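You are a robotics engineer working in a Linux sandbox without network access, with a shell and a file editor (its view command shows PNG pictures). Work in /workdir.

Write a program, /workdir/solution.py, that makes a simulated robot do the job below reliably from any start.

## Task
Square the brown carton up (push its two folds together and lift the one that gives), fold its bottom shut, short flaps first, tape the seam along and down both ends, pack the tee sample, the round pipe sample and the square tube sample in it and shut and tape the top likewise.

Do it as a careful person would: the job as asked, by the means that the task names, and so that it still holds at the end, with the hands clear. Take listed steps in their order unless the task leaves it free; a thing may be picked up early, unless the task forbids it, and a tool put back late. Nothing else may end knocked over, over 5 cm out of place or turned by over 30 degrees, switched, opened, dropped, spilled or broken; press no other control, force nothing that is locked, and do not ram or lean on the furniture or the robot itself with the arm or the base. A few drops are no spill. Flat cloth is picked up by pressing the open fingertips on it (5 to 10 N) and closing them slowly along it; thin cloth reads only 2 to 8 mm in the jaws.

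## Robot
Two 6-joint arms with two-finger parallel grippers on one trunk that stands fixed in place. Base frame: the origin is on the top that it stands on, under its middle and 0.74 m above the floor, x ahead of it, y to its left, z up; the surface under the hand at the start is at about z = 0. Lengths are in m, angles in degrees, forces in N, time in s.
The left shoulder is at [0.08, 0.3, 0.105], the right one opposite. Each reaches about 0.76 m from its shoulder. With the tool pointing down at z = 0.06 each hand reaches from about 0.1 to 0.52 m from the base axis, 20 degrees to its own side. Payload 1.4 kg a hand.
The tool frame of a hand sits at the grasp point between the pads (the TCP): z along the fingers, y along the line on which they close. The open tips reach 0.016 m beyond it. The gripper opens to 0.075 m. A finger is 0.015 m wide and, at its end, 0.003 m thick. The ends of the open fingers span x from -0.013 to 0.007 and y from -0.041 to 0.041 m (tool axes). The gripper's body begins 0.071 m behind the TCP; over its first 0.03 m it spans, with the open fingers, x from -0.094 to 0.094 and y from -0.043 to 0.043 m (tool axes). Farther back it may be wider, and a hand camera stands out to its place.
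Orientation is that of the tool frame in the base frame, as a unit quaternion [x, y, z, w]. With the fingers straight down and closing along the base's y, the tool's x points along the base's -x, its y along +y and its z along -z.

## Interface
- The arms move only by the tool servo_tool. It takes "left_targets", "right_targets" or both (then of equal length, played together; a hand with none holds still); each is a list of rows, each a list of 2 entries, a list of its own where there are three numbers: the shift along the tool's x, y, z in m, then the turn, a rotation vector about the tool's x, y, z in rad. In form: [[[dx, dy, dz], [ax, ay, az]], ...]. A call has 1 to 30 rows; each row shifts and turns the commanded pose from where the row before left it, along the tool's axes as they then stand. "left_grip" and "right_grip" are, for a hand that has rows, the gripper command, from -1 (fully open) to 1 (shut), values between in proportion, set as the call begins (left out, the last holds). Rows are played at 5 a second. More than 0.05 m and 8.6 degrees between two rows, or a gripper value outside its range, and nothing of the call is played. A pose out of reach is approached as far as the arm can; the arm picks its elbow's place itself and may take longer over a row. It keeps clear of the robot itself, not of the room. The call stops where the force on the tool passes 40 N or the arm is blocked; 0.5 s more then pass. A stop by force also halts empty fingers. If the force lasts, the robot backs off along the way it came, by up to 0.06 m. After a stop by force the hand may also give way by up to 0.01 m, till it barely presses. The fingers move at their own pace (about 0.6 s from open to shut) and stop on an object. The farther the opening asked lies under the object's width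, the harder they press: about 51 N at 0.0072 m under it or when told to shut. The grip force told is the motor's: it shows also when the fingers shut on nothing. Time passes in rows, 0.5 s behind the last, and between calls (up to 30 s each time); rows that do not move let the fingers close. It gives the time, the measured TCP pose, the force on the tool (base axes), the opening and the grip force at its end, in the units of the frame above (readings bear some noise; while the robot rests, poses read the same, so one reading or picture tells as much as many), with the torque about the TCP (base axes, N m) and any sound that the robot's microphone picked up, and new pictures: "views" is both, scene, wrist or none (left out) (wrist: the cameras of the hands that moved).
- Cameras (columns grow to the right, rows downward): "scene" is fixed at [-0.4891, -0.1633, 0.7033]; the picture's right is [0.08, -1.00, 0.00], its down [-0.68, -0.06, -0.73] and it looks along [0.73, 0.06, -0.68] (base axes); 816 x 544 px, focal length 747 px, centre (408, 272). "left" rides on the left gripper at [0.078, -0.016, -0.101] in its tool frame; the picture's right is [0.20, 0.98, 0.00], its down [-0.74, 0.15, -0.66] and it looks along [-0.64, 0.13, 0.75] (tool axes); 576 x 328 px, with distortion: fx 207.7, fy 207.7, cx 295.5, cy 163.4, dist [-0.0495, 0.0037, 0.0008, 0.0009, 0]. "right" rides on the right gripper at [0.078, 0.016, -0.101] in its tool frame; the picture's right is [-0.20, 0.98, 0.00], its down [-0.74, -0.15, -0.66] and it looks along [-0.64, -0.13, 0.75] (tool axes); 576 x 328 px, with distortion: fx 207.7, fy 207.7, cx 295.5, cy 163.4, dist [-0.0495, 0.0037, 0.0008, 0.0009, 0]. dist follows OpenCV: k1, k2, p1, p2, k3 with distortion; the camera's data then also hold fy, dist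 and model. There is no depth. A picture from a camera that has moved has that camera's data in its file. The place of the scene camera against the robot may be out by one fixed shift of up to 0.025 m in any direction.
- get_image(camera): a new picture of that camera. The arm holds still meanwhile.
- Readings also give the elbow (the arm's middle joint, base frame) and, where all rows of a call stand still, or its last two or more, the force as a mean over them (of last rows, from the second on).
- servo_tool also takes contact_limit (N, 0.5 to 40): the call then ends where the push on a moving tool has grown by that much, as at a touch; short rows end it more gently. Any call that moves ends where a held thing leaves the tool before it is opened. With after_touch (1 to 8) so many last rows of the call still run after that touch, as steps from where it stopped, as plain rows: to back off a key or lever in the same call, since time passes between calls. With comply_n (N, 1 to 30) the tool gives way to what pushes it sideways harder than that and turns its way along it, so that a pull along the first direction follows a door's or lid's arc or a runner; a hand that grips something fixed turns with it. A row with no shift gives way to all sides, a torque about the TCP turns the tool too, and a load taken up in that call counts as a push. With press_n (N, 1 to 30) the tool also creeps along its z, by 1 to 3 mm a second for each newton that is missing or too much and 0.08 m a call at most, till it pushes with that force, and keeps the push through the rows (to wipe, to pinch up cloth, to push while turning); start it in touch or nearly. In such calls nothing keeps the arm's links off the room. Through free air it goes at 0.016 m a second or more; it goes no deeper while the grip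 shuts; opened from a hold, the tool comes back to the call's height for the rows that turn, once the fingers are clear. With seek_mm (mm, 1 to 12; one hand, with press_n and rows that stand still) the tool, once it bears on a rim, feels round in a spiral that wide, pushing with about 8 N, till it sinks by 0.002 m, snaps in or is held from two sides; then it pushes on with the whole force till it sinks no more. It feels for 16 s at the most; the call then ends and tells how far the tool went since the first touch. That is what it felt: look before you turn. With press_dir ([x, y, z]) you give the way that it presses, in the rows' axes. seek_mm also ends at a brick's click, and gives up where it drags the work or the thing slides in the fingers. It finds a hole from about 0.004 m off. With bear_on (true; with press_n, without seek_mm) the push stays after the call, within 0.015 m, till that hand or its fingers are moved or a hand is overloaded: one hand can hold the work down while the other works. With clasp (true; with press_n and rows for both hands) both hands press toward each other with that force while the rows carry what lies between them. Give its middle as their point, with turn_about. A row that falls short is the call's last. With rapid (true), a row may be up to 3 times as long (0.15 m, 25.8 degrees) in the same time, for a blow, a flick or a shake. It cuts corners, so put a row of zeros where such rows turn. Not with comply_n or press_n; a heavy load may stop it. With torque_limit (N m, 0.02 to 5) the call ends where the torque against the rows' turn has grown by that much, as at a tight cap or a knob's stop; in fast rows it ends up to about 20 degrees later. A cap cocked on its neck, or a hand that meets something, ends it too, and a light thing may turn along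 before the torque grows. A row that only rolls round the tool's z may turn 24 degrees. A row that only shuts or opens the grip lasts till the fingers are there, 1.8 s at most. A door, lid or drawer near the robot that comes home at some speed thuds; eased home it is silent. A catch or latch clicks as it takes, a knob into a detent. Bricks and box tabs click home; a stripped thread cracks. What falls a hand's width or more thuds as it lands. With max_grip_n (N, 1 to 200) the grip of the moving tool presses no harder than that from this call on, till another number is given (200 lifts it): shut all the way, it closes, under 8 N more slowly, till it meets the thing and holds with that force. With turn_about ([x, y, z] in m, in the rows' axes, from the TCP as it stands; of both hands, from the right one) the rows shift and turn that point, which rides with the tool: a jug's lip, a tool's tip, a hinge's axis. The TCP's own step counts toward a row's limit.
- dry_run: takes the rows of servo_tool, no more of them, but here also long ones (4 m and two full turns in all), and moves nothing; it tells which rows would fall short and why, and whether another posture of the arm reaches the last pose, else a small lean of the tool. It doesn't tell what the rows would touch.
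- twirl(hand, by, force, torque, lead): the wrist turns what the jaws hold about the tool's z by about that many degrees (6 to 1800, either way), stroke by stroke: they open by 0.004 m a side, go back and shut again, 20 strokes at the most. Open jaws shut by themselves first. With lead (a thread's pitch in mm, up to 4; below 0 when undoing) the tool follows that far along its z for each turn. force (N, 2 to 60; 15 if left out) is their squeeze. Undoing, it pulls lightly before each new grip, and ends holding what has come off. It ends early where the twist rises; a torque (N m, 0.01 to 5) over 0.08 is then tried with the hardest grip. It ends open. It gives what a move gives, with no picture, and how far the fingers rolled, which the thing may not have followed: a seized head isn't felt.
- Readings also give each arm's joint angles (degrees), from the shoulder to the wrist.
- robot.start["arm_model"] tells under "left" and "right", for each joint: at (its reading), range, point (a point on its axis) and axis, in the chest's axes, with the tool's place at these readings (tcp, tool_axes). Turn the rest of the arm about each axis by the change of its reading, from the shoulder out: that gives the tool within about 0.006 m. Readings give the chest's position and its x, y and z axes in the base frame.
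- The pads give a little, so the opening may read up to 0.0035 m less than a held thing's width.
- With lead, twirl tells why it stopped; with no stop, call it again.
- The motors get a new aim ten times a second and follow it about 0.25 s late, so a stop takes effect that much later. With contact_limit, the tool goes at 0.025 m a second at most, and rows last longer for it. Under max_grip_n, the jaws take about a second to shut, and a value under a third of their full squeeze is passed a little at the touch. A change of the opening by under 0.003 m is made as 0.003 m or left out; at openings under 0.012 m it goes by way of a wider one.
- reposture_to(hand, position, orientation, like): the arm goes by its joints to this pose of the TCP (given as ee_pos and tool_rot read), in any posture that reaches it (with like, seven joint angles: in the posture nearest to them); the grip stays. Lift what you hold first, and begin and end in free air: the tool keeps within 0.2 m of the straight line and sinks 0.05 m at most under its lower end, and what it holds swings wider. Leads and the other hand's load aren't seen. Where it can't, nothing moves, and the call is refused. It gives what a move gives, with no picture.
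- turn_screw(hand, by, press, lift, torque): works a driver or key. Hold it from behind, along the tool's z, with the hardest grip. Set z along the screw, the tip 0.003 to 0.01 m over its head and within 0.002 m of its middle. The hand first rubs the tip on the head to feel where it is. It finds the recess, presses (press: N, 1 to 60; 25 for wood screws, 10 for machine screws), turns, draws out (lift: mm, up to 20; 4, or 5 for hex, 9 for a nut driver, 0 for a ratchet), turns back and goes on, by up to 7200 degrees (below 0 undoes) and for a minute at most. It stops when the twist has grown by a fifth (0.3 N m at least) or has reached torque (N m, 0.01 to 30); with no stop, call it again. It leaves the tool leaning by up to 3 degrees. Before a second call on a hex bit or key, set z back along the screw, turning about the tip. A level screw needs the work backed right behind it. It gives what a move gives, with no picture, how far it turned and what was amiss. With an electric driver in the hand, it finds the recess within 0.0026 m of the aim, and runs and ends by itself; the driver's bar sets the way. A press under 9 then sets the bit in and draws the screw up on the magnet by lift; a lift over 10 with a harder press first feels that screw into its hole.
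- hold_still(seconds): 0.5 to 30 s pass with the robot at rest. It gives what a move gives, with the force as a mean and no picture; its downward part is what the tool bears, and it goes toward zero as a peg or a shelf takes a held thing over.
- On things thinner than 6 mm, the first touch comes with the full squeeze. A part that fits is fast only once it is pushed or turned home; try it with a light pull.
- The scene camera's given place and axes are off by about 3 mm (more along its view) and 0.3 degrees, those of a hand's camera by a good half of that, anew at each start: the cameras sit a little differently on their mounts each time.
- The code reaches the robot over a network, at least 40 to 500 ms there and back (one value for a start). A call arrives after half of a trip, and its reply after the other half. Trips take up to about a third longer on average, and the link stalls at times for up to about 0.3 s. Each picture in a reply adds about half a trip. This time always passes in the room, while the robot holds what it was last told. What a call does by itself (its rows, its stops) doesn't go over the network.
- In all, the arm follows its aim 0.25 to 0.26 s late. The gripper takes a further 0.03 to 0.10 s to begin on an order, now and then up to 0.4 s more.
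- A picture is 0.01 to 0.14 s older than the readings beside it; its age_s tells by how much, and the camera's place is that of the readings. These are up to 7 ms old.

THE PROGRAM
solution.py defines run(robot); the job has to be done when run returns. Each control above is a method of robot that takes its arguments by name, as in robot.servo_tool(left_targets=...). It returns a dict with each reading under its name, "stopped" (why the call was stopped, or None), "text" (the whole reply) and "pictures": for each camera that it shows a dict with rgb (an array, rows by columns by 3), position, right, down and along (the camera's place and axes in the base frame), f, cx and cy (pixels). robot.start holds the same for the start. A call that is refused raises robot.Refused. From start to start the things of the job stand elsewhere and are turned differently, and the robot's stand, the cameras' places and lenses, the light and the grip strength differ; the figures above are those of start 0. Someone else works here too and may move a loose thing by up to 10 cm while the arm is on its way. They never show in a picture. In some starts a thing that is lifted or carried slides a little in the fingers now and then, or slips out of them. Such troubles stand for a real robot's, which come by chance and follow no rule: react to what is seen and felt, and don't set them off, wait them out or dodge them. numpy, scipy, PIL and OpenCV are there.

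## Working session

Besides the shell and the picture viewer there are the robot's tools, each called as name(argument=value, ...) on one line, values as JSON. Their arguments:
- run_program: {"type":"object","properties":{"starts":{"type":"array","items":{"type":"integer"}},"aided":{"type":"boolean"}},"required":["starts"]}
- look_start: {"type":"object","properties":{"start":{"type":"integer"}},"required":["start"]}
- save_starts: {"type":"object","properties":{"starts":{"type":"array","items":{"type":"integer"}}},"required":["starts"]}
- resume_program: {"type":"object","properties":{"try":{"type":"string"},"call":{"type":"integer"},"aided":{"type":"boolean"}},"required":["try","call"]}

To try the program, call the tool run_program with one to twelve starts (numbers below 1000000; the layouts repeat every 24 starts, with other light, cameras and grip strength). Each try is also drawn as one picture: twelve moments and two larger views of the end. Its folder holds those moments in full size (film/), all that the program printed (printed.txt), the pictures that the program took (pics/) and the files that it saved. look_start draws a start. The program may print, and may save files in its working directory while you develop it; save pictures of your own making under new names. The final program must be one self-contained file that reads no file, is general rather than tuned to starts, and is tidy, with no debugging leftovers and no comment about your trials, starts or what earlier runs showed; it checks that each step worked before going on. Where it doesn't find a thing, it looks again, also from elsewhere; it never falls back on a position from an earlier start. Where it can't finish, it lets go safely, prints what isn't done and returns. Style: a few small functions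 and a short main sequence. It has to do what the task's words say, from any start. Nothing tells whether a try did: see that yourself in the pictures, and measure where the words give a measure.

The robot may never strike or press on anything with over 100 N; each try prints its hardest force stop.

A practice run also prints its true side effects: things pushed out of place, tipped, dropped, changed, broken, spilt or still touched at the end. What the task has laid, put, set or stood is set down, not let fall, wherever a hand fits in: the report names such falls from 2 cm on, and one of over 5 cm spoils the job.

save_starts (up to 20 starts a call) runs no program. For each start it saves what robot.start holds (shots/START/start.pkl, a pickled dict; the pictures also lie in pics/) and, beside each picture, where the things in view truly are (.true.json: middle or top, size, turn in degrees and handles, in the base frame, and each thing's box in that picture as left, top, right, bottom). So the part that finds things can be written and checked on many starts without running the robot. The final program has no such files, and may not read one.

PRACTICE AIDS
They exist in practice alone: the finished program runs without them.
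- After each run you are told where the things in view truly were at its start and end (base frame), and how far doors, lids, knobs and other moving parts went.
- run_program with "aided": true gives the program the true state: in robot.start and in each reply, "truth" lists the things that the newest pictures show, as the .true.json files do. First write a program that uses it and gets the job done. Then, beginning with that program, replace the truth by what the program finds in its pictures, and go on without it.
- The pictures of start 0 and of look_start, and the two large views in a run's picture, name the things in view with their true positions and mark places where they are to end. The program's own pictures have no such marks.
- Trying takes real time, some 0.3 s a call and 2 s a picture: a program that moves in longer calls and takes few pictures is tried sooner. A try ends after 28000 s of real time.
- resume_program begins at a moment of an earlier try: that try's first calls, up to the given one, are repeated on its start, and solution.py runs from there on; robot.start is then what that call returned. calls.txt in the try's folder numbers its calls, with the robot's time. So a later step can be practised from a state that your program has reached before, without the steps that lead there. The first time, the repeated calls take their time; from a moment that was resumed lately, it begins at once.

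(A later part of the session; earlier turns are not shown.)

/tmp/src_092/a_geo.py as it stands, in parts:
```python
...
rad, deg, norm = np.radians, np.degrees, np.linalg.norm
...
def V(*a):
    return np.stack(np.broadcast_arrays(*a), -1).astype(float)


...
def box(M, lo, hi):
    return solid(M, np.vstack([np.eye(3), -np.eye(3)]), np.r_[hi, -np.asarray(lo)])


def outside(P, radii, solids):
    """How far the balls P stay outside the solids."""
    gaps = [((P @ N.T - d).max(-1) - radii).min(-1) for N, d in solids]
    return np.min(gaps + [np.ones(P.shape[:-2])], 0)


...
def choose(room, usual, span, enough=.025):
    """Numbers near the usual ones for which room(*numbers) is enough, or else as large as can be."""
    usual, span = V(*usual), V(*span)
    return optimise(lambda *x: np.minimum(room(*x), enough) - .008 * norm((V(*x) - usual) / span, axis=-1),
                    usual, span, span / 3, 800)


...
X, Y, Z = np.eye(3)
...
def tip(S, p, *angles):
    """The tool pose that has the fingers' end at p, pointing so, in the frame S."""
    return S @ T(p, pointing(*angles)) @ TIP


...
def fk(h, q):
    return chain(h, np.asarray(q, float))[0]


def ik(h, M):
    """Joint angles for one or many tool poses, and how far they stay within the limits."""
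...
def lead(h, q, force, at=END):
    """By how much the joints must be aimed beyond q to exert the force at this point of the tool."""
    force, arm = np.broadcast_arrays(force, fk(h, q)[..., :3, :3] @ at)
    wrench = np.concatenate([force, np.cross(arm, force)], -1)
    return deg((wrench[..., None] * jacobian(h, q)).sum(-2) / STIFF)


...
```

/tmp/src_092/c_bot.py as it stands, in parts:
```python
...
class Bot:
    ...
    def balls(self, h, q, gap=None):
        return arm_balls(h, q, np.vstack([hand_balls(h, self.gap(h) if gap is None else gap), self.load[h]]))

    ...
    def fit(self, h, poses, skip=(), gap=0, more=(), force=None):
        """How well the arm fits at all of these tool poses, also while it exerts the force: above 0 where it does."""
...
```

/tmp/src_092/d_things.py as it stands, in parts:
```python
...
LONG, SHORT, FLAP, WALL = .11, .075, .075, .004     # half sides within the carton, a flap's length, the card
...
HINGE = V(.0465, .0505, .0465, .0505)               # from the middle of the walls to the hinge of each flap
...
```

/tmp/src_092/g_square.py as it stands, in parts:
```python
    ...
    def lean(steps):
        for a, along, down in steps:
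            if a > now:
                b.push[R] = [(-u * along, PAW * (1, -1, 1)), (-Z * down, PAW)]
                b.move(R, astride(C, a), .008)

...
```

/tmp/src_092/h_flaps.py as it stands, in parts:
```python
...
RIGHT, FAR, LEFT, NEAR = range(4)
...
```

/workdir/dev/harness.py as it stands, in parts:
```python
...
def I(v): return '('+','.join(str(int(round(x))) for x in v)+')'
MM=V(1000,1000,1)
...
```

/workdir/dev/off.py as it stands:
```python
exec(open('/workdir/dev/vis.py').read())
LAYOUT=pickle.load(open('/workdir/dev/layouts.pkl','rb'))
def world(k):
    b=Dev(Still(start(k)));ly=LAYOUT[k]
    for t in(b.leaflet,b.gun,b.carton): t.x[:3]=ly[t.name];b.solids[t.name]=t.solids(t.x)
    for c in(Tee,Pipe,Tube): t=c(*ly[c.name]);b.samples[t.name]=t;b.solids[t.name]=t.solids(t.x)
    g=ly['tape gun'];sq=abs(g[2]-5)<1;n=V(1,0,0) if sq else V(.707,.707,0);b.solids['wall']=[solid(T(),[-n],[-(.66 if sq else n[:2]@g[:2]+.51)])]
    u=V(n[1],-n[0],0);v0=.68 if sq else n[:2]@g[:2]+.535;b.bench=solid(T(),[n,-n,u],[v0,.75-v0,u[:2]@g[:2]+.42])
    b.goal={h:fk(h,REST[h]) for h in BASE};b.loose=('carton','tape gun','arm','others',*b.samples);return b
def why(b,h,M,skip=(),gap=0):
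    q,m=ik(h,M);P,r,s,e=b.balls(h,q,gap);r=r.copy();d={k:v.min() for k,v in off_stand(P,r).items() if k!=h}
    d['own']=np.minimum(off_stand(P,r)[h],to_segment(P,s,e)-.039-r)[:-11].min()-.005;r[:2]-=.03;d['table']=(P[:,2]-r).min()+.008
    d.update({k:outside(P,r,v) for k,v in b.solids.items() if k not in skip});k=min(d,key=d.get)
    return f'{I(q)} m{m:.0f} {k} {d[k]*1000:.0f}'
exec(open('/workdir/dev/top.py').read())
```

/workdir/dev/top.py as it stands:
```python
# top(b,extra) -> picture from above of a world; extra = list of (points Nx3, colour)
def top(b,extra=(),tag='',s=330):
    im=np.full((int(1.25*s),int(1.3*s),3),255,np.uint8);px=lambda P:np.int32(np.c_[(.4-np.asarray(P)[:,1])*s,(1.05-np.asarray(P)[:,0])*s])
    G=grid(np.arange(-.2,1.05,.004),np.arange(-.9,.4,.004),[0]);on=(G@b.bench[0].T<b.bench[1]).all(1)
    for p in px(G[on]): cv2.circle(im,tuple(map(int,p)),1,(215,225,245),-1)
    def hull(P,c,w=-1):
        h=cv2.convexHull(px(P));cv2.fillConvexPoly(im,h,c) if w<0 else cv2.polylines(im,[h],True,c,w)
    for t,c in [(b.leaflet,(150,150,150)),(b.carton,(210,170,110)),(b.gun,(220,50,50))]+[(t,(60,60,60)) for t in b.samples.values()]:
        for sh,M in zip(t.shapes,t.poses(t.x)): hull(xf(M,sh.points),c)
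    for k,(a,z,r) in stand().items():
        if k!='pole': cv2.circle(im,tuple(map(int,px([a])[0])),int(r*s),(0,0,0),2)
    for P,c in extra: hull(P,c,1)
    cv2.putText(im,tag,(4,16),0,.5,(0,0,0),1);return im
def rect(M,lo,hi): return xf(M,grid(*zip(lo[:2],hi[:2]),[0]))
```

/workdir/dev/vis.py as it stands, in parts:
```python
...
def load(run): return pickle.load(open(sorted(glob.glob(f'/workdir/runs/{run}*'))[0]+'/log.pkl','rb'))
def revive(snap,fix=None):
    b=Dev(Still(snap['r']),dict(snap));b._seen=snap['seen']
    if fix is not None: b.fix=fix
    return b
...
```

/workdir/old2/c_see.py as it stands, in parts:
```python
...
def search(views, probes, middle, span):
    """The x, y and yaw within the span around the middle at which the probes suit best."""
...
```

```bash
cd /workdir && python3 - <<'E'
import cv2,glob,numpy as np
ims=[]
for s in (13,23,7):
    f=sorted(glob.glob(f'runs/092_start{s}/pics/*scene.png'))[-1];im=cv2.imread(f)
    ims.append(cv2.resize(im[170:400,380:640],None,fx=2,fy=2,interpolation=cv2.INTER_CUBIC))
cv2.imwrite('viz/a.png',np.hstack(ims))
E
awk '/== s10/,/== put/' runs/092_start23/printed.txt | cut -c1-190 | grep -v find | head -60
```

```text
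== s10 @1295 t1822 W87.5 B?/90/90/? T92/97/53/53 C(336,-191,52)(-53,0,90)
#pins {'left': ('(0,20,0)', 0.024), 'right': ('(135,34,-165)', 0.017)}
#1306 pin |l p(259,-88,74) e(-2,-1,-3) a(0,0,-1) F(-9,13,-1) g0 |r p(399,-298,77) e(-2,1,0) a(0,0,0) F(6,-11,-2) g0 W87.5 B90/90/90/90 T92/97/53/53 C(336,-191,52)(-53,0,90)
#1307 pin |l p(253,-95,76) e(-3,1,-2) a(0,0,-1) F(-7,15,-1) g0 |r p(394,-306,76) e(-1,2,-1) a(0,0,1) F(1,2,0) g0 W87.5 B90/90/90/90 T92/97/53/53 C(335,-195,52)(-55,0,90)
#1308 pin |l p(250,-104,75) e(0,1,-2) a(0,0,0) F(-6,16,-1) g0 |r p(389,-317,76) e(0,1,-1) a(-1,0,1) F(1,2,0) g0 W87.5 B90/90/90/90 T92/97/53/53 C(333,-203,52)(-58,0,90)
#pins {'left': ('(0,20,0)', 0.024), 'right': ('(133,32,-167)', 0.016)}
#1324 pin |l p(266,-93,75) e(-1,1,-3) a(1,0,0) F(-8,12,1) g0 |r p(388,-315,76) e(-1,2,-1) a(0,1,0) F(6,-10,-2) g0 W87.5 B90/90/90/90 T92/97/53/53 C(333,-203,52)(-58,0,90)
#1325 pin |l p(253,-102,77) e(1,2,0) a(0,0,0) F(-6,15,0) g0 |r p(387,-317,75) e(-2,1,-2) a(0,0,0) F(0,0,1) g0 W87.5 B90/90/90/90 T92/97/53/53 C(333,-204,52)(-58,0,90)
#1326 pin |l p(241,-110,76) e(3,4,-2) a(0,0,1) F(-6,15,-1) g0 |r p(388,-317,75) e(-2,0,-2) a(0,0,0) F(0,-1,0) g0 W87.5 B90/90/90/90 T92/97/53/53 C(333,-204,52)(-58,0,90)
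#pins {'left': ('(0,20,0)', 0.024), 'right': ('(131,32,-175)', 0.014)}
#1342 pin |l p(268,-93,75) e(0,2,-3) a(0,0,0) F(-8,14,0) g0 |r p(385,-318,75) e(-1,1,-2) a(0,0,0) F(8,-13,-3) g0 W87.5 B90/90/90/90 T92/97/53/53 C(333,-204,52)(-58,0,90)
#1343 pin |l p(250,-105,76) e(1,2,-1) a(0,0,1) F(-6,16,-1) g0 |r p(386,-318,75) e(-3,0,-2) a(0,0,0) F(-1,-2,0) g0 W87.5 B90/90/90/90 T92/97/53/53 C(332,-205,52)(-58,0,90)
#1344 pin |l p(236,-114,76) e(6,6,-1) a(1,0,1) F(-5,16,-1) g0 |r p(387,-319,74) e(-4,-2,-2) a(0,1,0) F(-1,-3,1) g0 W87.5 B90/90/90/90 T92/97/53/53 C(332,-205,52)(-58,0,90)
#grasp tape gun (0,0,80,0) 0.012
#1362 grip |r p(424,-618,24) e(-1,1,1) a(0,0,0) F(5,-3,-1) g22 W87.5 B90/90/90/90 T92/97/53/53 C(332,-204,52)(-58,0,90)
#hold 0.7 (0,2,-3,2,0,5)
#1376 (0,0,0,0,0) ro (-140,6,-58) F (-1,4,-10) Y3 lean-0 d(2,-1,-1) C(2,1)-0
#1383 hold |l p(305,-157,115) e(-4,7,-6) a(2,1,0) F(-1,2,21) g42 W87.5 T92/97/90/90 C(332,-204,52)(-59,0,90)
== held @1387 t1938 W87.5 T92/97/90/90 C(333,-205,52)(-59,0,90)
#1388 (-126,-60,93,0,0) ro (-129,0,-57) F (-9,-1,-3) Y-1 lean0 d(2,-2,-1) C(1,-1)0
#1389 (-126,-60,93,2,0) ro (-127,1,-59) F (-11,0,-4) Y0 lean-0 d(1,-1,-1) C(1,-1)0
#1390 (-126,-60,93,5,0) ro (-125,1,-60) F (-10,1,-4) Y2 lean-1 d(-1,-1,0) C(1,-1)0 rip
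#1391 (-126,-60,93,5,0) ro (-125,0,-60) F (-8,2,-4) Y2 lean-1 d(-1,0,1) C(1,-1)0
#1392 (-126,-45,92,5,-2) ro (-125,-3,-37) F (-7,2,-9) Y-1 lean0 d(0,-1,-1) C(1,-1)0 snap, rip
#1393 (-126,-28,92,5,-2) ro (-125,0,-22) F (-5,-3,-10) Y-0 lean1 d(0,-1,-1) C(1,-1)0
#1394 (-125,-16,90,4,-2) ro (-125,-1,-9) F (-6,3,-10) Y-1 lean1 d(-1,-1,-1) C(1,-1)0 rip
#1395 (-125,-12,90,4,-2) ro (-125,-1,-6) F (-6,0,-10) Y-0 lean1 d(0,-1,-1) C(1,-1)0
#1396 (-125,-8,90,4,-2) ro (-124,0,-1) F (-4,0,-8) Y-2 lean1 d(0,-1,-1) C(1,-1)0
#1397 (-125,-4,90,4,-2) ro (-119,0,6) F (-4,0,-8) Y-2 lean1 d(0,-1,-1) C(1,-1)0
#1398 (-125,0,90,4,-2) ro (-110,2,12) F (-2,2,-6) Y3 lean0 d(1,-1,-1) C(1,-1)0
#1399 (-105,12,86,2,5) ro (-87,5,10) F (-5,0,3) Y2 lean0 d(1,-1,1) C(1,-1)0 rip, rip
#1400 (-85,10,80,0,9) ro (-83,1,9) F (-5,1,7) Y-0 lean0 d(1,-2,3) C(1,-1)0
#1402 (-60,9,72,0,10) ro (-61,3,6) F (-4,0,7) Y1 lean0 d(2,-1,6) C(1,-1)0 rip
#aside (-39,47)
#1415 side |l p(367,-133,116) e(0,3,-6) a(1,0,1) F(-2,0,10) g0 W87.5 T92/97/90/90 C(333,-205,52)(-58,0,90)
== aside @1415 t1970 W87.5 T92/97/90/90 C(333,-205,52)(-58,0,90)
#1417 (-32,6,70,0,10) ro (-37,0,6) F (-4,-1,8) Y-2 lean1 d(1,0,5) C(1,-1)0 rip
#1419 (-4,6,66,0,10) ro (-9,2,6) F (-4,-1,6) Y-1 lean1 d(0,-1,5) C(1,-1)0 rip
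#1421 (24,6,63,0,10) ro (-1,11,7) F (-11,2,7) Y20 lean-5 d(-3,0,4) C(1,-1)0
#1423 (52,7,60,0,10) ro (2,23,10) F (-15,4,4) Y41 lean-11 d(-5,1,5) C(1,-1)0
#1425 (80,10,56,0,10) ro (63,-1,8) F (-6,3,2) Y13 lean-7 d(0,3,3) C(2,-1)0
#1427 (96,8,55,0,10) ro (79,-3,8) F (-6,0,3) Y12 lean-7 d(-1,3,2) C(2,-1)0
#1429 (104,8,54,0,10) ro (90,-2,7) F (-6,1,3) Y12 lean-6 d(-1,3,2) C(2,-1)0
#1431 (104,7,54,0,6) ro (95,-1,9) F (1,-2,-2) Y15 lean-6 d(0,4,1) C(2,-1)0
#1433 (109,7,54,0,6) ro (100,-3,9) F (-5,1,-2) Y13 lean-6 d(0,4,1) C(2,-1)0 snap
#1435 (114,7,54,0,6) ro (106,-2,9) F (-6,1,-3) Y11 lean-5 d(0,3,1) C(2,-1)0
#1437 (119,7,54,0,6) ro (112,-1,9) F (-6,1,-3) Y13 lean-5 d(0,3,1) C(2,-1)0
#1439 (124,7,54,0,6) ro (118,1,6) F (-5,1,-3) Y18 lean-6 d(1,4,0) C(2,-1)0
#1441 (129,7,54,0,6) ro (131,2,-5) F (-5,0,-6) Y17 lean-6 d(0,5,-1) C(2,-1)0
#1443 (128,-5,44,0,0) ro (128,-3,-3) F (-1,-2,1) Y15 lean-6 d(1,4,0) C(2,-1)0
#1445 (126,-7,38,-2,0) ro (126,-4,-3) F (0,-1,0) Y10 lean-4 d(3,3,0) C(2,-1)0
#1447 (126,-11,38,-2,0) ro (126,-4,-5) F (1,-1,1) Y11 lean-4 d(3,3,0) C(2,-1)0
#1449 (126,-15,38,-2,0) ro (126,-2,-9) F (0,-2,2) Y11 lean-4 d(2,3,0) C(2,-1)0
#1451 (126,-19,38,-2,0) ro (126,0,-14) F (0,-2,1) Y15 lean-4 d(2,4,0) C(2,-1)0
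#1453 (126,-19,38,-4,0) ro (124,1,-15) F (4,-3,-1) Y16 lean-4 d(4,4,0) C(2,-1)0
#1455 (126,-35,38,-4,1) ro (123,2,-31) F (3,0,1) Y19 lean-5 d(4,4,0) C(2,-1)0
#1457 (126,-65,38,-4,1) ro (124,1,-61) F (5,2,2) Y16 lean-4 d(3,4,0) C(2,-1)0
#1459 (126,-65,46,-4,0) ro (123,-1,-58) F (11,1,-4) Y16 lean-5 d(4,5,0) C(2,-1)0
#1461 (126,-65,54,-4,0) ro (123,-1,-59) F (12,1,-3) Y17 lean-5 d(4,5,0) C(2,-1)0
#1463 (126,-65,60,-4,0) ro (125,-1,-57) F (11,1,-1) Y14 lean-4 d(4,4,0) C(2,-1)0
```

View /workdir/viz/a.png

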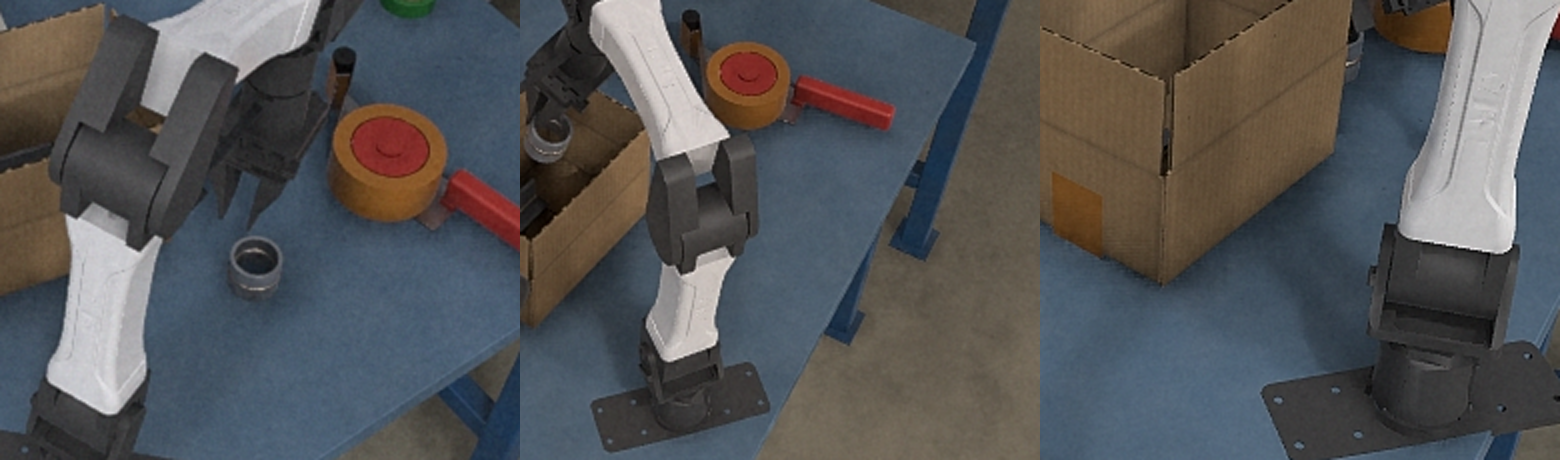

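```bash
cd /workdir && cat > dev/strokeq.py <<'E'
import re,glob,sys
for d in sorted(x for p in sys.argv[1].split(',') for x in glob.glob('/workdir/runs/'+p+'*')):
    t=open(d+'/printed.txt').read();o=[]
    for m in re.finditer(r'#aside (\S+)\n(.*?)(?:== put|TROUBLE)',t,re.S):
        rows=re.findall(r'^#\d+ \((-?\d+),(-?\d+),(\d+),\S+ ro \((-?\d+),(-?\d+),(-?\d+)\) F \S+ ?(?:Y(-?\d+) lean(-?\d+))?(.*)',m[2],re.M)
        C=re.search(r'C\((\d+,-\d+),(\d+)\)\((-?\d+)',m[2]);top=[r for r in rows if int(r[0])<100]
        if not top: continue
        lag=max(int(r[0])-int(r[3]) for r in top);Y=max((abs(int(r[6])) for r in rows if r[6]),default=-1);sn=[r[2] for r in rows if 'snap' in r[8]]
        o.append(f"{'T' if C and int(C[2])<60 else 'B'}{m[1]} C{C[1] if C else ''},{C[3] if C else ''} lag{lag} Y{Y} s{'/'.join(sn)}")
    print(d.split('/')[-1][:3],d.split('start')[1].ljust(2),' | '.join(o))
E
python3 dev/strokeq.py 091,092
```

```text
091 1  B(-46,38) C322,-214,-52 lag15 Y6 s54
091 10 B(-48,40) C322,-210,-50 lag9 Y6 s54 | T(-48,40) C329,-204,-57 lag17 Y7 s38/54
091 12 B(-48,40) C322,-210,-52 lag21 Y9 s60 | T(-48,40) C329,-208,-56 lag13 Y9 s38/60
091 13 B(-43,35) C324,-211,-53 lag19 Y12 s54
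091 16 B(-48,40) C315,-218,-52 lag27 Y12 s54 | T(-48,40) C320,-223,-54 lag20 Y14 s38/54
091 19 B(-48,40) C325,-207,-51 lag19 Y10 s54 | T(-40,45) C333,-202,-57 lag18 Y8 s38/54
091 2  B(-48,40) C325,-208,-53 lag24 Y10 s54 | T(-40,46) C334,-208,-57 lag26 Y16 s38/54/66
091 22 B(-48,40) C323,-211,-53 lag22 Y8 s60 | B(-48,40) C325,-210,-53 lag17 Y8 s54 | T(-48,40) C331,-205,-59 lag15 Y9 s38/54
091 23 B(-48,40) C319,-213,-50 lag13 Y8 s54
091 3  B(-48,40) C324,-209,-52 lag11 Y5 s54
091 6  B(-48,40) C325,-210,-52 lag10 Y7 s54 | T(-44,43) C335,-206,-57 lag9 Y5 s38/54
091 9  
092 0  B(-48,40) C322,-212,-51 lag8 Y6 s54 | T(-40,46) C334,-207,-56 lag38 Y17 s38/54
092 1  B(-46,38) C323,-213,-51 lag19 Y7 s54 | T(-48,40) C316,-211,-51 lag22 Y9 s38
092 13 B(-44,40) C322,-214,-51 lag9 Y10 s54 | T(-36,48) C332,-208,-57 lag33 Y34 s54 | T(-36,47) C333,-208,-57 lag25 Y19 s54/38/54
092 14 B(-48,40) C324,-210,-51 lag12 Y8 s54 | T(-48,40) C332,-207,-54 lag13 Y12 s54
092 17 B(-48,40) C322,-212,-50 lag19 Y9 s54 | T(-48,40) C326,-208,-54 lag14 Y4 s38/60
092 19 B(-48,40) C325,-207,-50 lag27 Y11 s60 | T(-48,40) C335,-211,-54 lag13 Y6 s38/54
092 20 B(-46,38) C321,-212,-52 lag13 Y9 s54 | T(-43,37) C332,-206,-58 lag20 Y8 s38/54
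092 23 B(-48,40) C322,-212,-52 lag19 Y11 s60 | T(-39,47) C333,-205,-58 lag50 Y41 s54 | T(-40,47) C334,-205,-58 lag49 Y40 s54/38/54
092 28 B(-48,40) C320,-213,-51 lag12 Y9 s54 | T(-44,44) C329,-206,-58 lag2 Y7 s38/54
092 3  B(-48,40) C318,-213,-50 lag17 Y7 s54 | T(-40,46) C334,-206,-58 lag21 Y8 s38/54
092 7  B(-48,40) C323,-210,-51 lag15 Y5 s54 | T(-48,40) C329,-211,-56 lag16 Y8 s46/66 | T(-48,40) C330,-211,-56 lag11 Y9 s38/60
092 9  B(-48,40) C320,-211,-51 lag15 Y8 s54 | T(-48,40) C330,-208,-57 lag5 Y11 s54
```

```bash
cd /workdir && cat src/h_flaps.py; sed -n 78,130p src/d_things.py
```

```text
# ---------------------------------------------------------------- folding the flaps

RIGHT, FAR, LEFT, NEAR = range(4)


def spot(c, i, angle, reach=.057, along=0):
    """A frame on the outside of upper flap i (or of its wall): x out of the card, z away from the hinge."""
    return c.poses(c.x)[i] @ T(V(WALL / 2, 0, HINGE[i]), ry(-angle)) @ T((WALL / 2, along, reach))


def poke(c, F, off, angles, at=END):
    """The tool pose that has this point of the fingers over the spot F."""
    return T(xf(F, X * off), c.pose[:3, :3] @ pointing(*angles)) @ T(-at)


def finger_way(b, h, i, end, along, usual, span, gap=0, other=None):
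    """Gives the pose of a finger on flap i for any angle, such that the hand clears the flaps on either side."""
    c, start = b.carton, b.carton.x[4 + i]
    beside = [part for k, part in enumerate(c.solids(c.x)) if (k - i) % 2 and k % 4 != LEFT]

    def pose(angle, off, x):
        return poke(c, spot(c, i, angle, .057 + 2 * off * (gap > 0), along), off, x, END + Y * gap / 2)

    def room(*x):
        poses = [pose(start, .02, x)] + [pose(a, 0, x) for a in np.linspace(start, end, 4)]
        gaps = [b.apart(h, ik(h, M)[0], [other], 0) + .015 for M in poses[2:] if other is not None]
        return np.min(gaps + [b.fit(h, poses, ('carton', 'arm'), gap, beside),
                              skim(h, poses[0][..., :3, :3], spot(c, i, end)[:3, 0]) / 800 + .02], 0)

    best = choose(room, usual, span, .015)
    print('#way', h, I(best), round(float(room(*best)), 3))
    return lambda angle, off=0: pose(angle, off, best)


STANCE = {LEFT: ((0, 12, 0), (2, 25, 2), .06), RIGHT: ((135, 25, 0), (45, 40, 150), 0),
          NEAR: ((90, 42, 0), (45, 40, 150), 0)}      # of a hand that backs up a wall: angles, their span, opening


def backstop(b, h, i, along, others):
    """Gives the pose of the fingertips by wall i, clear of the other hand at these poses."""
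    c, (usual, span, gap) = b.carton, STANCE[i]
    F = spot(c, i, 0, -.016, along)

    def room(*x):
        poses = [poke(c, F, off, x) for off in (0, .02)]
        return np.min([b.fit(h, poses, ('carton', 'arm'), gap, force=-7 * F[:3, 0]),
                       b.apart(h, ik(h, poses[0])[0], others, 0), skim(h, poses[0][..., :3, :3], F[:3, 0]) / 800], 0)

    best = choose(room, usual, span, .015)
    print('#stop', h, I(best), round(float(room(*best)), 3))
    return lambda off: poke(c, F, off, best)


def sprung(angle):
    """Where a flap comes to rest that has been held at this angle."""
    return .78 * angle - 25


def bend(b, h, i, way, end, force, answer, firm, gap=0):
    """Folds flap i under a finger and holds it till the crease has set.

    The other hand meets the force with answer; the hands in firm keep their places against it."""
    c, other, start = b.carton, OTHER[h], b.carton.x[4 + i]
    b.move(h, way(start, .004), .008)
    b.settle(h)
    angles = np.linspace(start, end, int((end - start) / 14) + 2)
    for a, z in zip(angles, angles[1:]):
        F = -spot(c, i, min(z, 120))[:3, 0] * force * min(1, .45 + (z - start) / 55)
        b.push = {h: [(F, END + Y * gap / 2)], other: [(answer(F), END)]}
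        b.follow({h: [way(k) for k in np.linspace(a, z, 4)[1:]], **{k: [b.goal[k]] for k in firm}}, .006, 2)
    for _ in range(2):
        b.hold(28)
    b.say('held', h, other)
    b.relax(h, *firm)
    free = sprung(end) - 10
    b.play({h: [way(a) for a in np.arange(end, free, -4)] + [way(free, .015)], other: [b.goal[other]]})


def check_flap(b, i, end):
    """Looks whether flap i has stayed folded. Where a long one has not, the short ones have been in its way."""
    c = b.carton
    angles = (sprung(end) + 4, 25, 3) if i in (FAR, NEAR) else (sprung(end) + 2, 3)
    b.carton = see(b, *[c.folded(i, a) for a in angles]).but()
    if b.carton.x[4 + i] < sprung(end) - 15:             # the hands may have hidden it
        for h in BASE:
            withdraw(b, h)
        b.carton = see(b, *[c.folded(i, a) for a in angles]).but()
    if i in (FAR, NEAR) and b.carton.x[4 + i] < 30:
        b.carton.x[[4 + LEFT, 4 + RIGHT]] = 75
    elif dist(c.pose, b.carton.pose)[0] > .025:         # the carton has given way instead
        b.carton.x[4 + i] = min(b.carton.x[4 + i], 75)


def fold_against(b, h, i, wall, end, force, along, usual, span, gap=0):
    """Folds flap i with one hand while a fingertip of the other backs the carton up at this wall."""
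    other, start = OTHER[h], b.carton.x[4 + i]

    def plan():
        way = finger_way(b, h, i, end, along, usual, span, gap)
        stop = backstop(b, other, wall, -along, [way(a) for a in np.linspace(start, end, 4)])
        ways[:] = way, stop
        return {other: stop(.02), h: way(start, .02)}

    ways = []
    approach(b, b.carton, plan, {h: gap, other: STANCE[wall][2]})
    bring(b, plan())
    b.settle(L, R)
    (way, stop), out = ways, spot(b.carton, wall, 0)[:3, 0]
    b.move(other, stop(.001), .008)
    bend(b, h, i, way, end, force, lambda F: -out * .8 * max(0, F @ out), [other], gap)
    b.move(other, stop(.02), .01)
    if h == L and i == LEFT:                             # the hand hides that flap
        withdraw(b, L)
    check_flap(b, i, end)


def by_far_flap(c, back):
    """Jaws on the left edge of the far flap while that still stands up."""
    return poke(c, spot(c, FAR, c.x[4 + FAR], .022, .083 + back), -WALL / 2, (0, 30, 0))


def fold_pinched(b, i, end, force, usual, span):
    """The right hand folds flap i while the left one holds the carton by its far flap."""
    def plan():
        ways[:] = [finger_way(b, R, i, end, .02, usual, span, other=by_far_flap(b.carton, 0))]
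        return {L: by_far_flap(b.carton, .045), R: ways[0](b.carton.x[4 + i], .02)}

    ways = []
    approach(b, b.carton, plan, {L: .04, R: 0})
    bring(b, plan())
    b.settle(L, R)
    b.move(L, by_far_flap(b.carton, 0), .01)
    b.settle(L)
    b.grip(L, 1)
    b.say('pinch', L)
    if b.gap(L) < .0012:
        raise Trouble('the far flap was missed')
    bend(b, R, i, ways[0], end, force, lambda F: F * (-.8, -.8, 0), [L])
    b.grip(L, jaws(.035))
    b.move(L, by_far_flap(b.carton, .045), .01)
    check_flap(b, i, end)


def on_top(c, x, y, z, head, pitch):
    """Fingers on the shut flaps."""
    return tip(c.pose, V(x, y, c.height + HINGE[FAR] + WALL / 2 + .003 + z), head, pitch, 0)


def fold_held(b, i, end, force, usual, span):
    """The right hand folds flap i while the left one holds the carton down by its far flap."""
    def holding(z):
        return on_top(b.carton, -.04, .033, z, 0, 48 - 170 * z)

    def plan():
        ways[:] = [finger_way(b, R, i, end, .012, usual, span, other=holding(0))]
        return {L: holding(.065), R: ways[0](b.carton.x[4 + i], .02)}

    ways = []
    approach(b, b.carton, plan, {L: 0, R: 0})
    bring(b, plan())
    b.settle(L, R)
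    b.move(R, ways[0](b.carton.x[4 + i]), .008)
    for z, push in ((.035, 0), (.02, 4), (.008, 8), (0, 11)):
        b.push[L] = [(-Z * push, END)]
        b.move(L, holding(z), .005)
    b.bear(L, -Z * 17)
    b.say('down', L)
    if (b.goal[L] - b.pose(L))[2, 3] > .025:
        raise Trouble('the left hand has slipped off the carton')
    bend(b, R, i, ways[0], end, force, lambda F: F * (-.6, -.6, 0) - 16 * Z, [])
    b.relax(L)
    b.move(L, holding(.065), .006)
    check_flap(b, i, end)


def fold_free(b, i, end, force, usual, span):
    """The right hand folds flap i of a carton that its load holds in place."""
    def plan():
        ways[:] = [finger_way(b, R, i, end, 0, usual, span)]
        return {R: ways[0](b.carton.x[4 + i], .02)}

    ways = []
    withdraw(b, L)
    approach(b, b.carton, plan, {R: 0})
    bring(b, plan())
    b.settle(R)
    bend(b, R, i, ways[0], end, force, lambda F: 0 * F, [])
    b.relax(L)
    check_flap(b, i, end)


def shut(b):
    """Folds the upper flaps in. The short ones go first, and well past flat, since they spring back."""
    for _ in range(14):
        flaps, loaded = b.carton.x[4:], b.carton.height == UPRIGHT
        if flaps[RIGHT] > 35:
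            slide(b, TAPING if loaded else FOLDING, (.025, 7))
        if flaps[RIGHT] < 35:
            fold_against(b, R, RIGHT, LEFT, 120, 7, 0, (20, 70, 0), (50, 15, 180))
        elif flaps[LEFT] < 35:
            fold_against(b, L, LEFT, RIGHT, 98, 6.5, 0, (0, 62, 0), (20, 15, 20))
        elif flaps[LEFT] < 85 and loaded:
            fold_free(b, LEFT, 152, 7, (107, 76, 90), (60, 25, 180))
        elif flaps[LEFT] < 85:
            fold_against(b, R, LEFT, LEFT, 152, 7, 0, (107, 76, 90), (60, 25, 180))
        elif flaps[RIGHT] < 85 and loaded:
            fold_free(b, RIGHT, 155, 7, (20, 70, 0), (50, 15, 180))
        elif flaps[RIGHT] < 85:
            fold_pinched(b, RIGHT, 155, 7, (20, 70, 0), (50, 15, 180))
        elif flaps[FAR] < 38:
            fold_against(b, L, FAR, NEAR, 92, 10, .03, (0, 40, 0), (10, 22, 10), .04)
        elif flaps[NEAR] < 38:
            fold_held(b, NEAR, 92, 10, (75, 38, 0), (40, 30, 150))
        else:
            return
    raise Trouble('the flaps do not stay folded')

class Carton(Thing):
    """x goes on with the angle of its walls and those of its upper flaps. It lies as long as its height is 0."""
    name, height, lower = 'carton', LYING, np.zeros(4)
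    spread = V(.02, .02, 8, 6, 2, 2, 2, 2)
    shapes = ([block((0, -w, -h), (WALL, w, h), CARD) for w, h in zip((SHORT, LONG) * 2, HINGE)]
              + [block((-WALL / 2, WALL - w, 0), (WALL / 2, w - WALL, FLAP), CARD) for w in (SHORT, LONG) * 4])

    def but(self, pose=None, angle=None, upper=None, **others):
        """A guess at the carton after a change."""
        guess = copy(self)
        guess.x = np.r_[self.x[:3] if pose is None else (*pose[:2, 3], yaw_of(pose)),
                        self.x[3] if angle is None else angle, self.x[4:] if upper is None else upper]
        vars(guess).update({'spread': Carton.spread, **others})
        return guess

    def folded(self, flap, angle):
        this = np.arange(8) == 4 + flap
        return self.but(upper=np.where(this, angle, self.x)[4:], spread=np.where(this, 7, Carton.spread))

    def poses(self, x):
        """Poses of the walls (facing +x, +y, -x, -y), their upper flaps and their lower flaps."""
        side = rz(-x[3])[:, 0] * SHORT
        middle = T(Z * self.height) if self.height else T(ry(-x[3])[:, 0] * SHORT + Z * WALL, rx(-90))
        walls = flat(*x[:3]) @ middle @ T([X * LONG, -side, -X * LONG, side], rz(V(90 - x[3], 90, 270 - x[3], 270)))
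        return np.concatenate([walls] + [walls @ T(axes=rx(a)) @ T(V(WALL / 2, 0, HINGE), ry(-bent))
                                         for a, bent in ((0, x[4:]), (180, self.lower))])

    @property
    def probes(self):
        P = marks(self.shapes, self.poses(np.r_[0, 0, 0, self.x[3:]]))
        middle, half = (P.max(0) + P.min(0)) / 2, (P.max(0) - P.min(0)) / 2
        rim = grid(*[np.linspace(-1, 1, 7)] * 2, [0])
        return [(middle + (P[::len(P) // 70] - middle) * .9, (-1.5, 1, 1, 0, -.5, -.5)),
                (rim[abs(rim).max(1) == 1] * (half + .012) + middle * (1, 1, 0), (.3, -.3, 0, 0, 0, 0))]


class Sample(Thing):
    """A grey piece of metal; half is half its size, and width is what the jaws hold of it."""
    spread, span, weight = V(.015, .015, 15), V(.13, .13, 90), 1

    @property
    def probes(self):
        ring = grid(*[np.linspace(-1, 1, 5)] * 2, [0])
        P = marks(self.shapes, self.poses(np.zeros(3)))
        return [(P[::3] * .8 + Z * .003, (-1, -1, -1, -1, -1, 1)),
                (ring[abs(ring).max(1) == 1] * (self.half + .007), (.5, 0, 0, 0, 0, -.5))]

    @property
    def balls(self):
        return V(V(-1, 0, 1) * (self.half[0] - self.half[1]), 0, self.half[2], self.half[1] + .004)

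    def solids(self, x):
```

```bash
cd /workdir && cat > dev/asideq.py <<'E'
exec(open('/workdir/dev/off.py').read())
for run in sys.argv[1].split(','):
    s=load(run)['marks'].get('aside')
    if not s: continue
    b=revive(s);c=b.carton;lane=box(c.pose,(-.25,-.029,0),(.15,.029,.5))
    def pose(z,head,pitch,roll,x=-.035): return tip(c.pose,V(x,.06,c.height+HINGE[FAR]+WALL/2+.003+z),head,pitch,roll)
    def lanegap(*a):
        P,r,_,_=b.balls(L,ik(L,pose(0,*a))[0],0);return outside(P,r,[lane])
    def lag(*a):
        q=ik(L,pose(0,*a))[0];d=lead(L,q,c.pose[:3,:3]@V(-2.5,0,-16));return norm((fk(L,q+d)-fk(L,q))[...,:3,3],axis=-1)
    def room(*a): return np.minimum(b.fit(L,[pose(z,*a) for z in(0,.03)],('carton','arm')),lanegap(*a))
    o=f'{run[-7:]} C{I(c.x[:3]*MM)}'
    old=choose(lambda *a:b.fit(L,[pose(z,*a,0) for z in(0,.03)],('carton','arm')),(-48,40),(12,10),.004)
    new=choose(room,(-45,42,-25),(20,10,45),.012)
    for a in((*old,0),new): o+=f' | {I(a)} lane{lanegap(*a)*1000:.0f} lag{lag(*a)*1000:.0f} {why(b,L,pose(0,*a),("carton",))}'
    print(o)
E
python3 dev/asideq.py 092_start0,092_start1,092_start13,092_start14,092_start17,092_start19,092_start20,092_start23,092_start28,092_start3,092_start7,092_start9,091_start2,091_start10
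```

```text
_start0 C(334,-207,-56) | (-40,46,0) lane-11 lag114 (-48,36,65,46,31,38) m42 leaflet 4 | (-45,42,-25) lane14 lag105 (-45,40,59,48,38,20) m40 leaflet 18
_start1 C(319,-210,-51) | (-48,40,0) lane1 lag119 (-46,36,68,40,38,40) m48 leaflet 34 | (-45,42,-25) lane14 lag112 (-45,40,61,43,35,14) m44 leaflet 74
start13 C(333,-207,-57) | (-36,47,0) lane-15 lag114 (-48,37,63,47,29,36) m41 leaflet 2 | (-30,37,-23) lane13 lag127 (-45,30,81,24,32,6) m56 leaflet 12
start14 C(331,-209,-55) | (-48,40,0) lane1 lag114 (-48,33,72,41,39,43) m47 leaflet 43 | (-45,42,-25) lane14 lag107 (-47,36,67,43,36,16) m45 leaflet 82
start17 C(327,-208,-54) | (-48,40,0) lane1 lag115 (-47,35,70,42,39,43) m46 leaflet 61 | (-45,42,-25) lane14 lag108 (-46,38,64,44,36,17) m44 leaflet 98
start19 C(331,-215,-55) | (-48,40,0) lane1 lag116 (-49,34,71,40,38,41) m48 leaflet 5 | (-45,42,-25) lane14 lag109 (-48,37,65,43,35,15) m45 leaflet 41
start20 C(333,-206,-58) | (-43,37,0) lane1 lag118 (-44,35,70,39,41,43) m47 leaflet 5 | (-33,39,-22) lane12 lag121 (-44,33,74,32,35,11) m53 leaflet 12
start23 C(333,-207,-58) | (-40,47,0) lane-13 lag111 (-48,39,59,50,31,40) m38 leaflet 4 | (-44,42,-23) lane13 lag105 (-45,42,56,51,38,22) m34 leaflet 14
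start28 C(329,-206,-57) | (-44,44,0) lane-7 lag111 (-48,36,64,48,35,43) m40 leaflet 4 | (-42,42,-23) lane12 lag108 (-46,37,64,45,37,19) m43 leaflet 13
_start3 C(335,-209,-57) | (-40,46,0) lane-12 lag112 (-49,35,66,46,31,39) m42 leaflet 4 | (-45,42,-25) lane14 lag104 (-46,39,61,49,38,21) m39 leaflet 17
_start7 C(331,-212,-56) | (-48,40,0) lane1 lag113 (-47,36,66,45,40,45) m43 leaflet 16 | (-45,42,-25) lane14 lag106 (-46,40,60,48,38,19) m40 leaflet 20
_start9 C(332,-209,-57) | (-48,40,0) lane1 lag110 (-46,35,68,46,41,47) m42 leaflet 22 | (-45,42,-25) lane14 lag103 (-46,38,62,48,38,20) m40 leaflet 28
_start2 C(336,-207,-57) | (-40,46,0) lane-12 lag114 (-49,39,59,49,31,39) m39 leaflet 4 | (-45,42,-25) lane14 lag106 (-45,44,54,51,38,20) m31 leaflet 15
start10 C(330,-206,-56) | (-48,40,0) lane1 lag111 (-45,36,67,46,41,47) m42 leaflet 28 | (-45,42,-25) lane14 lag104 (-45,39,61,48,38,21) m40 leaflet 69
```

```bash
cd /workdir && awk '/== s10/,/== put/' runs/092_start7/printed.txt | cut -c1-150 | grep -v find | tail -28; awk '/== s10/,/== put/' runs/092_start1/printed.txt | cut -c1-150 | grep -v find | tail -19;  awk '/== s10/,/== put/' runs/092_start9/printed.txt | cut -c1-150 | grep -v find | tail -19
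```

```text
#1326 (-32,7,70,0,10) ro (-38,0,7) F (-3,-1,8) Y2 lean-0 d(2,3,4) C(-5,1)-0 rip
#1328 (-4,7,66,0,10) ro (-10,0,7) F (-3,1,8) Y5 lean-1 d(1,3,4) C(-5,1)-0 rip
#1330 (24,7,63,0,10) ro (18,0,7) F (-5,0,8) Y5 lean-1 d(2,4,4) C(-5,1)-0 rip
#1332 (52,7,60,0,10) ro (44,2,8) F (-3,-1,9) Y7 lean-1 d(1,3,3) C(-5,1)-0 rip
#1334 (78,8,57,0,10) ro (62,2,11) F (-5,0,2) Y8 lean-3 d(3,2,0) C(-5,1)-0 rip
#1336 (94,11,55,0,10) ro (78,3,11) F (-6,0,1) Y8 lean-3 d(3,3,0) C(-5,1)-0 rip
#1338 (103,11,54,0,10) ro (86,2,11) F (-5,1,1) Y6 lean-3 d(3,2,-1) C(-5,1)-0
#1340 (103,11,54,0,6) ro (90,-1,12) F (0,3,-4) Y4 lean-2 d(5,3,-2) C(-5,1)-0 rip
#1342 (108,11,54,0,6) ro (97,-3,12) F (-5,0,-3) Y2 lean-2 d(3,2,-2) C(-5,1)-0
#1344 (113,11,54,0,6) ro (103,-2,12) F (-6,1,-3) Y4 lean-2 d(3,3,-2) C(-5,1)-0
#1346 (118,11,54,0,6) ro (118,-1,6) F (-4,0,-5) Y3 lean-1 d(4,2,-3) C(-5,1)-0
#1348 (128,-2,44,0,0) ro (128,-1,-5) F (-2,-1,-1) Y1 lean-1 d(3,1,-3) C(-5,1)-0
#1350 (126,-4,38,-2,0) ro (119,3,-4) F (0,-2,0) Y5 lean-1 d(4,1,-3) C(-5,1)-0
#1352 (126,-8,38,-2,0) ro (118,2,-4) F (2,0,1) Y5 lean-2 d(5,2,-4) C(-5,1)-0
#1354 (126,-12,38,-2,0) ro (118,0,-9) F (2,1,1) Y5 lean-2 d(5,3,-4) C(-5,1)-0
#1356 (126,-12,38,-4,0) ro (116,2,-10) F (3,3,0) Y5 lean-2 d(6,2,-3) C(-5,1)-0
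! room #1356 right -0.005
#1358 (126,-32,38,-4,1) ro (117,1,-29) F (3,2,2) Y2 lean-1 d(5,1,-3) C(-5,1)-0
! room #1358 right -0.015
#1360 (126,-62,38,-4,1) ro (117,-1,-59) F (4,1,2) Y0 lean-1 d(5,1,-2) C(-5,1)-0
! room #1360 right -0.009
#1362 (126,-62,46,-4,0) ro (117,-1,-58) F (10,-1,-3) Y-0 lean-1 d(4,1,-2) C(-5,1)-0 snap, rip
! room #1362 right -0.008
#1364 (152,-62,46,0,0) ro (147,-4,-61) F (-7,2,-4) Y1 lean-2 d(2,1,-5) C(-5,1)-0
#1366 (152,45,66,0,0) ro (152,-3,42) F (1,2,-10) Y2 lean-1 d(7,3,-4) C(-5,1)-0 snap
#spot tape gun (404,-417,48) 0.012
#1380 set |r p(372,-479,24) e(-1,0,1) a(0,0,0) F(-6,6,0) g22 W87.5 T93/?/90/90 C(329,-211,52)(-56,0,90)
== put @1382 t1859 W87.5 T93/?/90/90 C(329,-211,52)(-56,0,90)
#1609 (121,10,54,0,6) ro (110,-1,11) F (-6,0,-4) Y-1 lean-1 d(2,1,-1) C(1,3)0
#1611 (126,10,54,0,6) ro (124,1,3) F (-2,-1,-5) Y-1 lean-2 d(3,1,-3) C(1,3)0
#1613 (128,-2,44,0,0) ro (126,-3,-1) F (-2,-2,0) Y-7 lean-0 d(3,0,-3) C(1,3)0
#1615 (126,-4,38,-2,0) ro (124,-3,-1) F (1,-2,1) Y-6 lean1 d(4,0,-2) C(1,3)0
#1617 (126,-8,38,-2,0) ro (124,-2,-4) F (1,-2,1) Y-5 lean1 d(4,0,-3) C(1,3)0
#1619 (126,-12,38,-2,0) ro (124,-1,-8) F (1,-2,1) Y-4 lean1 d(4,0,-3) C(1,3)0
#1621 (126,-12,38,-4,0) ro (123,0,-8) F (3,-2,1) Y-3 lean1 d(4,0,-3) C(1,3)0 rip
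#1623 (126,-32,38,-4,1) ro (123,1,-28) F (3,-1,1) Y-2 lean0 d(5,0,-3) C(1,3)0 rip
#1625 (126,-62,38,-4,1) ro (123,1,-58) F (5,2,2) Y-2 lean0 d(4,0,-3) C(1,3)0 rip, snap, rip
#1627 (126,-62,46,-4,0) ro (122,-1,-58) F (11,1,-4) Y-5 lean1 d(5,0,-3) C(1,3)0
#1629 (126,-62,54,-4,0) ro (122,-1,-58) F (10,0,-2) Y-5 lean1 d(4,0,-3) C(1,3)0
#1631 (126,-62,60,-4,0) ro (124,-3,-56) F (10,0,-3) Y-5 lean1 d(5,1,-2) C(1,2)0
#1633 (126,-62,66,-4,0) ro (127,-6,-50) F (8,2,-4) Y-7 lean2 d(5,1,-2) C(1,2)0
#1635 (126,-62,72,-4,0) ro (128,-6,-43) F (8,3,-5) Y-5 lean3 d(6,2,-3) C(1,2)0
#1637 (152,-62,72,0,0) ro (150,8,-58) F (-4,-1,-6) Y9 lean-0 d(3,1,-3) C(1,2)0
#1639 (152,45,66,0,0) ro (150,5,47) F (-3,1,-11) Y8 lean-1 d(5,2,-3) C(1,2)0
#spot tape gun (472,-551,50) 0.023
#1657 set |r p(438,-613,24) e(-1,0,2) a(0,0,0) F(-4,3,-3) g22 W88.9 T95/?/91/90 C(316,-211,52)(-51,0,90)
== put @1659 t2307 W88.9 T95/?/91/90 C(316,-211,52)(-51,0,90)
#1321 (87,12,56,0,10) ro (84,4,14) F (-6,-1,2) Y9 lean-1 d(3,3,-3) C(2,1)0 rip
#1323 (95,14,55,0,10) ro (90,4,14) F (-5,1,3) Y11 lean-3 d(3,4,-2) C(2,1)0
#1325 (95,14,54,0,6) ro (93,1,14) F (-4,4,-2) Y9 lean-2 d(3,4,-3) C(2,1)0
#1327 (100,14,54,0,6) ro (98,-3,14) F (-7,1,-2) Y5 lean-2 d(3,4,-3) C(2,1)0
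#1329 (105,14,54,0,6) ro (105,-1,14) F (-5,1,-2) Y4 lean-1 d(3,4,-2) C(2,1)0
#1331 (110,14,54,0,6) ro (110,-1,14) F (-6,1,-3) Y5 lean-1 d(3,4,-3) C(2,1)0
#1333 (115,14,54,0,6) ro (128,4,-1) F (-3,0,-5) Y10 lean-2 d(3,4,-3) C(2,1)0
#1335 (128,1,44,0,0) ro (133,1,-7) F (-2,-2,-2) Y7 lean-2 d(3,4,-5) C(2,1)0
#1337 (126,-1,38,-2,0) ro (124,3,-9) F (0,-2,1) Y9 lean-2 d(3,3,-4) C(2,1)0 rip
#1339 (126,-1,38,-4,0) ro (122,2,-8) F (2,3,-4) Y9 lean-2 d(5,5,-5) C(2,1)0
#1341 (126,-29,38,-4,1) ro (122,1,-34) F (5,2,1) Y4 lean-1 d(4,4,-5) C(2,1)0
#1343 (126,-59,38,-4,1) ro (122,0,-63) F (4,1,2) Y3 lean-1 d(4,3,-5) C(2,1)0
#1345 (126,-59,46,-4,0) ro (121,1,-61) F (10,-2,-5) Y3 lean-1 d(5,3,-5) C(2,1)0
#1347 (126,-59,54,-4,0) ro (121,0,-61) F (10,0,-3) Y4 lean-1 d(6,4,-5) C(2,1)0 snap
#1349 (152,-59,54,0,0) ro (155,-5,-64) F (-7,2,-5) Y-1 lean-0 d(3,3,-5) C(2,1)0
#1351 (152,45,66,0,0) ro (164,-7,41) F (2,3,-10) Y0 lean-0 d(8,6,-5) C(2,1)0
#spot tape gun (403,-482,50) 0.029
#1369 set |r p(372,-544,18) e(-1,-1,1) a(0,0,0) F(-8,7,0) g22 W87.5 T91/97/90/90 C(330,-208,52)(-57,0,90)
== put @1371 t2296 W87.5 T91/97/90/90 C(330,-208,52)(-57,0,90)
```

```bash
cd /workdir && cat > dev/tintq.py <<'E'
import re,glob,sys
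n=0
for d in sorted(x for p in sys.argv[1].split(',') for x in glob.glob('/workdir/runs/'+p+'*')):
    L=open(d+'/printed.txt').read().split('\n')
    for i,l in enumerate(L):
        if l.startswith('#tint') and not any(k.startswith('#tint') for k in L[i+1:i+3]):
            v=eval(l[6:]);n+=1
            if min(v)<3: print(d.split('/')[-1],l[6:],L[i+1][:40])
print(n)
E
python3 dev/tintq.py 087,088,089,090,091,092; python3 - <<'E'
import cv2,glob,numpy as np,re
ims=[]
for s in (13,23,7,1):
    f=max(glob.glob(f'/workdir/runs/092_start{s}/pics/*scene.png'),key=lambda f:int(re.findall(r'(\d+)_scene',f)[0]));im=cv2.imread(f);print(f)
    ims.append(cv2.resize(im[150:400,380:620],None,fx=1.7,fy=1.7,interpolation=cv2.INTER_CUBIC))
cv2.imwrite('/workdir/viz/a.png',np.hstack(ims))
E
```

```text
088_start7 (4,4,5,5,6,5,5,5,6,6,7,7,6,6,6,6,6,6,6,6,6,2,0,0,0) TROUBLE #770 the tape does not cover the
088_start7 (5,4,5,5,6,5,5,5,6,6,6,6,6,6,6,6,6,6,6,6,6,2,0,0,0) #795 find tape gun 3v 0.79 (480,-542,47)
091_start10 (6,5,6,6,4,3,2,2,2,2,3,3,3,3,3,3,3,4,4,4,4,8,7,7,7) == s5 @665 t1117 W87.4 B94/96/90/90 T6/-
091_start12 (4,4,4,4,7,7,7,7,7,7,7,7,7,7,7,7,7,7,7,7,7,8,5,1,0) == s5 @770 t1203 W87.5 B94/95/90/90 T2/-
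091_start22 (5,5,5,6,7,7,7,7,3,3,3,3,3,3,3,4,4,4,4,4,4,0,0,0,0) TROUBLE #687 the tape does not cover the
091_start22 (5,5,5,5,8,7,7,7,2,2,2,3,3,3,3,3,4,4,4,4,5,0,0,0,0) #712 find tape gun 3v 0.80 (148,-524,4) 
092_start13 (5,5,5,5,4,4,5,5,6,6,5,5,4,0,0,0,0,0,0,0,0,0,0,0,0) #pins {'left': ('(1,21,-3)', 0.022), 'ri
092_start13 (5,4,5,5,5,4,5,6,6,6,5,6,3,0,0,4,6,7,7,7,7,7,6,6,6) == s11 @1655 t2784 W87.4 T94/97/90/90 C(
092_start14 (0,4,4,5,5,3,3,3,4,4,4,5,5,5,5,5,4,4,4,4,7,6,7,7,6) == s5 @868 t1473 W87.4 B95/96/90/90 T6/0
092_start14 (4,5,4,5,4,4,4,4,5,4,4,4,5,5,5,5,5,5,6,6,5,6,7,2,0) == s11 @1499 t2460 W87.5 T92/94/90/90 C(
092_start19 (4,5,4,5,8,9,8,8,7,6,7,6,6,6,6,6,6,6,6,6,6,5,3,2,2) == s11 @1419 t2178 W87.5 T94/95/90/90 C(
092_start23 (5,5,5,5,9,8,8,8,8,8,7,7,6,0,0,0,0,0,0,0,0,0,0,0,0) TROUBLE #1505 the tape does not cover th
092_start23 (5,5,5,5,8,7,7,7,6,6,6,6,5,0,0,0,0,0,0,0,0,0,0,0,0) #pins {'left': ('(0,20,0)', 0.024), 'rig
092_start23 (5,5,5,5,9,8,8,8,8,7,7,7,6,0,0,5,7,6,7,7,7,6,6,6,6) == s11 @1730 t2345 W87.4 T92/97/90/90 C(
092_start28 (8,8,8,9,7,6,6,6,6,6,6,6,6,6,6,6,6,6,6,6,6,5,5,5,2) == s11 @1354 t2123 W87.5 T92/96/90/90 C(
092_start7 (8,8,8,9,6,6,7,7,8,6,6,6,6,6,6,6,6,6,6,6,5,0,0,0,0) TROUBLE #1396 the tape does not cover th
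092_start7 (8,8,9,10,7,6,7,7,7,7,6,6,6,6,6,6,6,7,6,6,6,0,0,0,0) #1424 find tape gun 3v 0.78 (405,-421,46
092_start9 (5,5,5,5,5,5,5,6,6,6,6,6,6,6,6,6,6,6,6,6,6,6,6,6,1) == s5 @737 t1269 W87.5 B94/95/90/90 T3/-
092_start9 (5,5,5,5,6,6,6,6,6,5,5,5,5,6,6,6,6,6,6,6,6,6,5,0,0) == s11 @1385 t2316 W87.5 T91/97/90/90 C(
65
/workdir/runs/092_start13/pics/1736_scene.png
/workdir/runs/092_start23/pics/1872_scene.png
/workdir/runs/092_start7/pics/1610_scene.png
/workdir/runs/092_start1/pics/1719_scene.png
```

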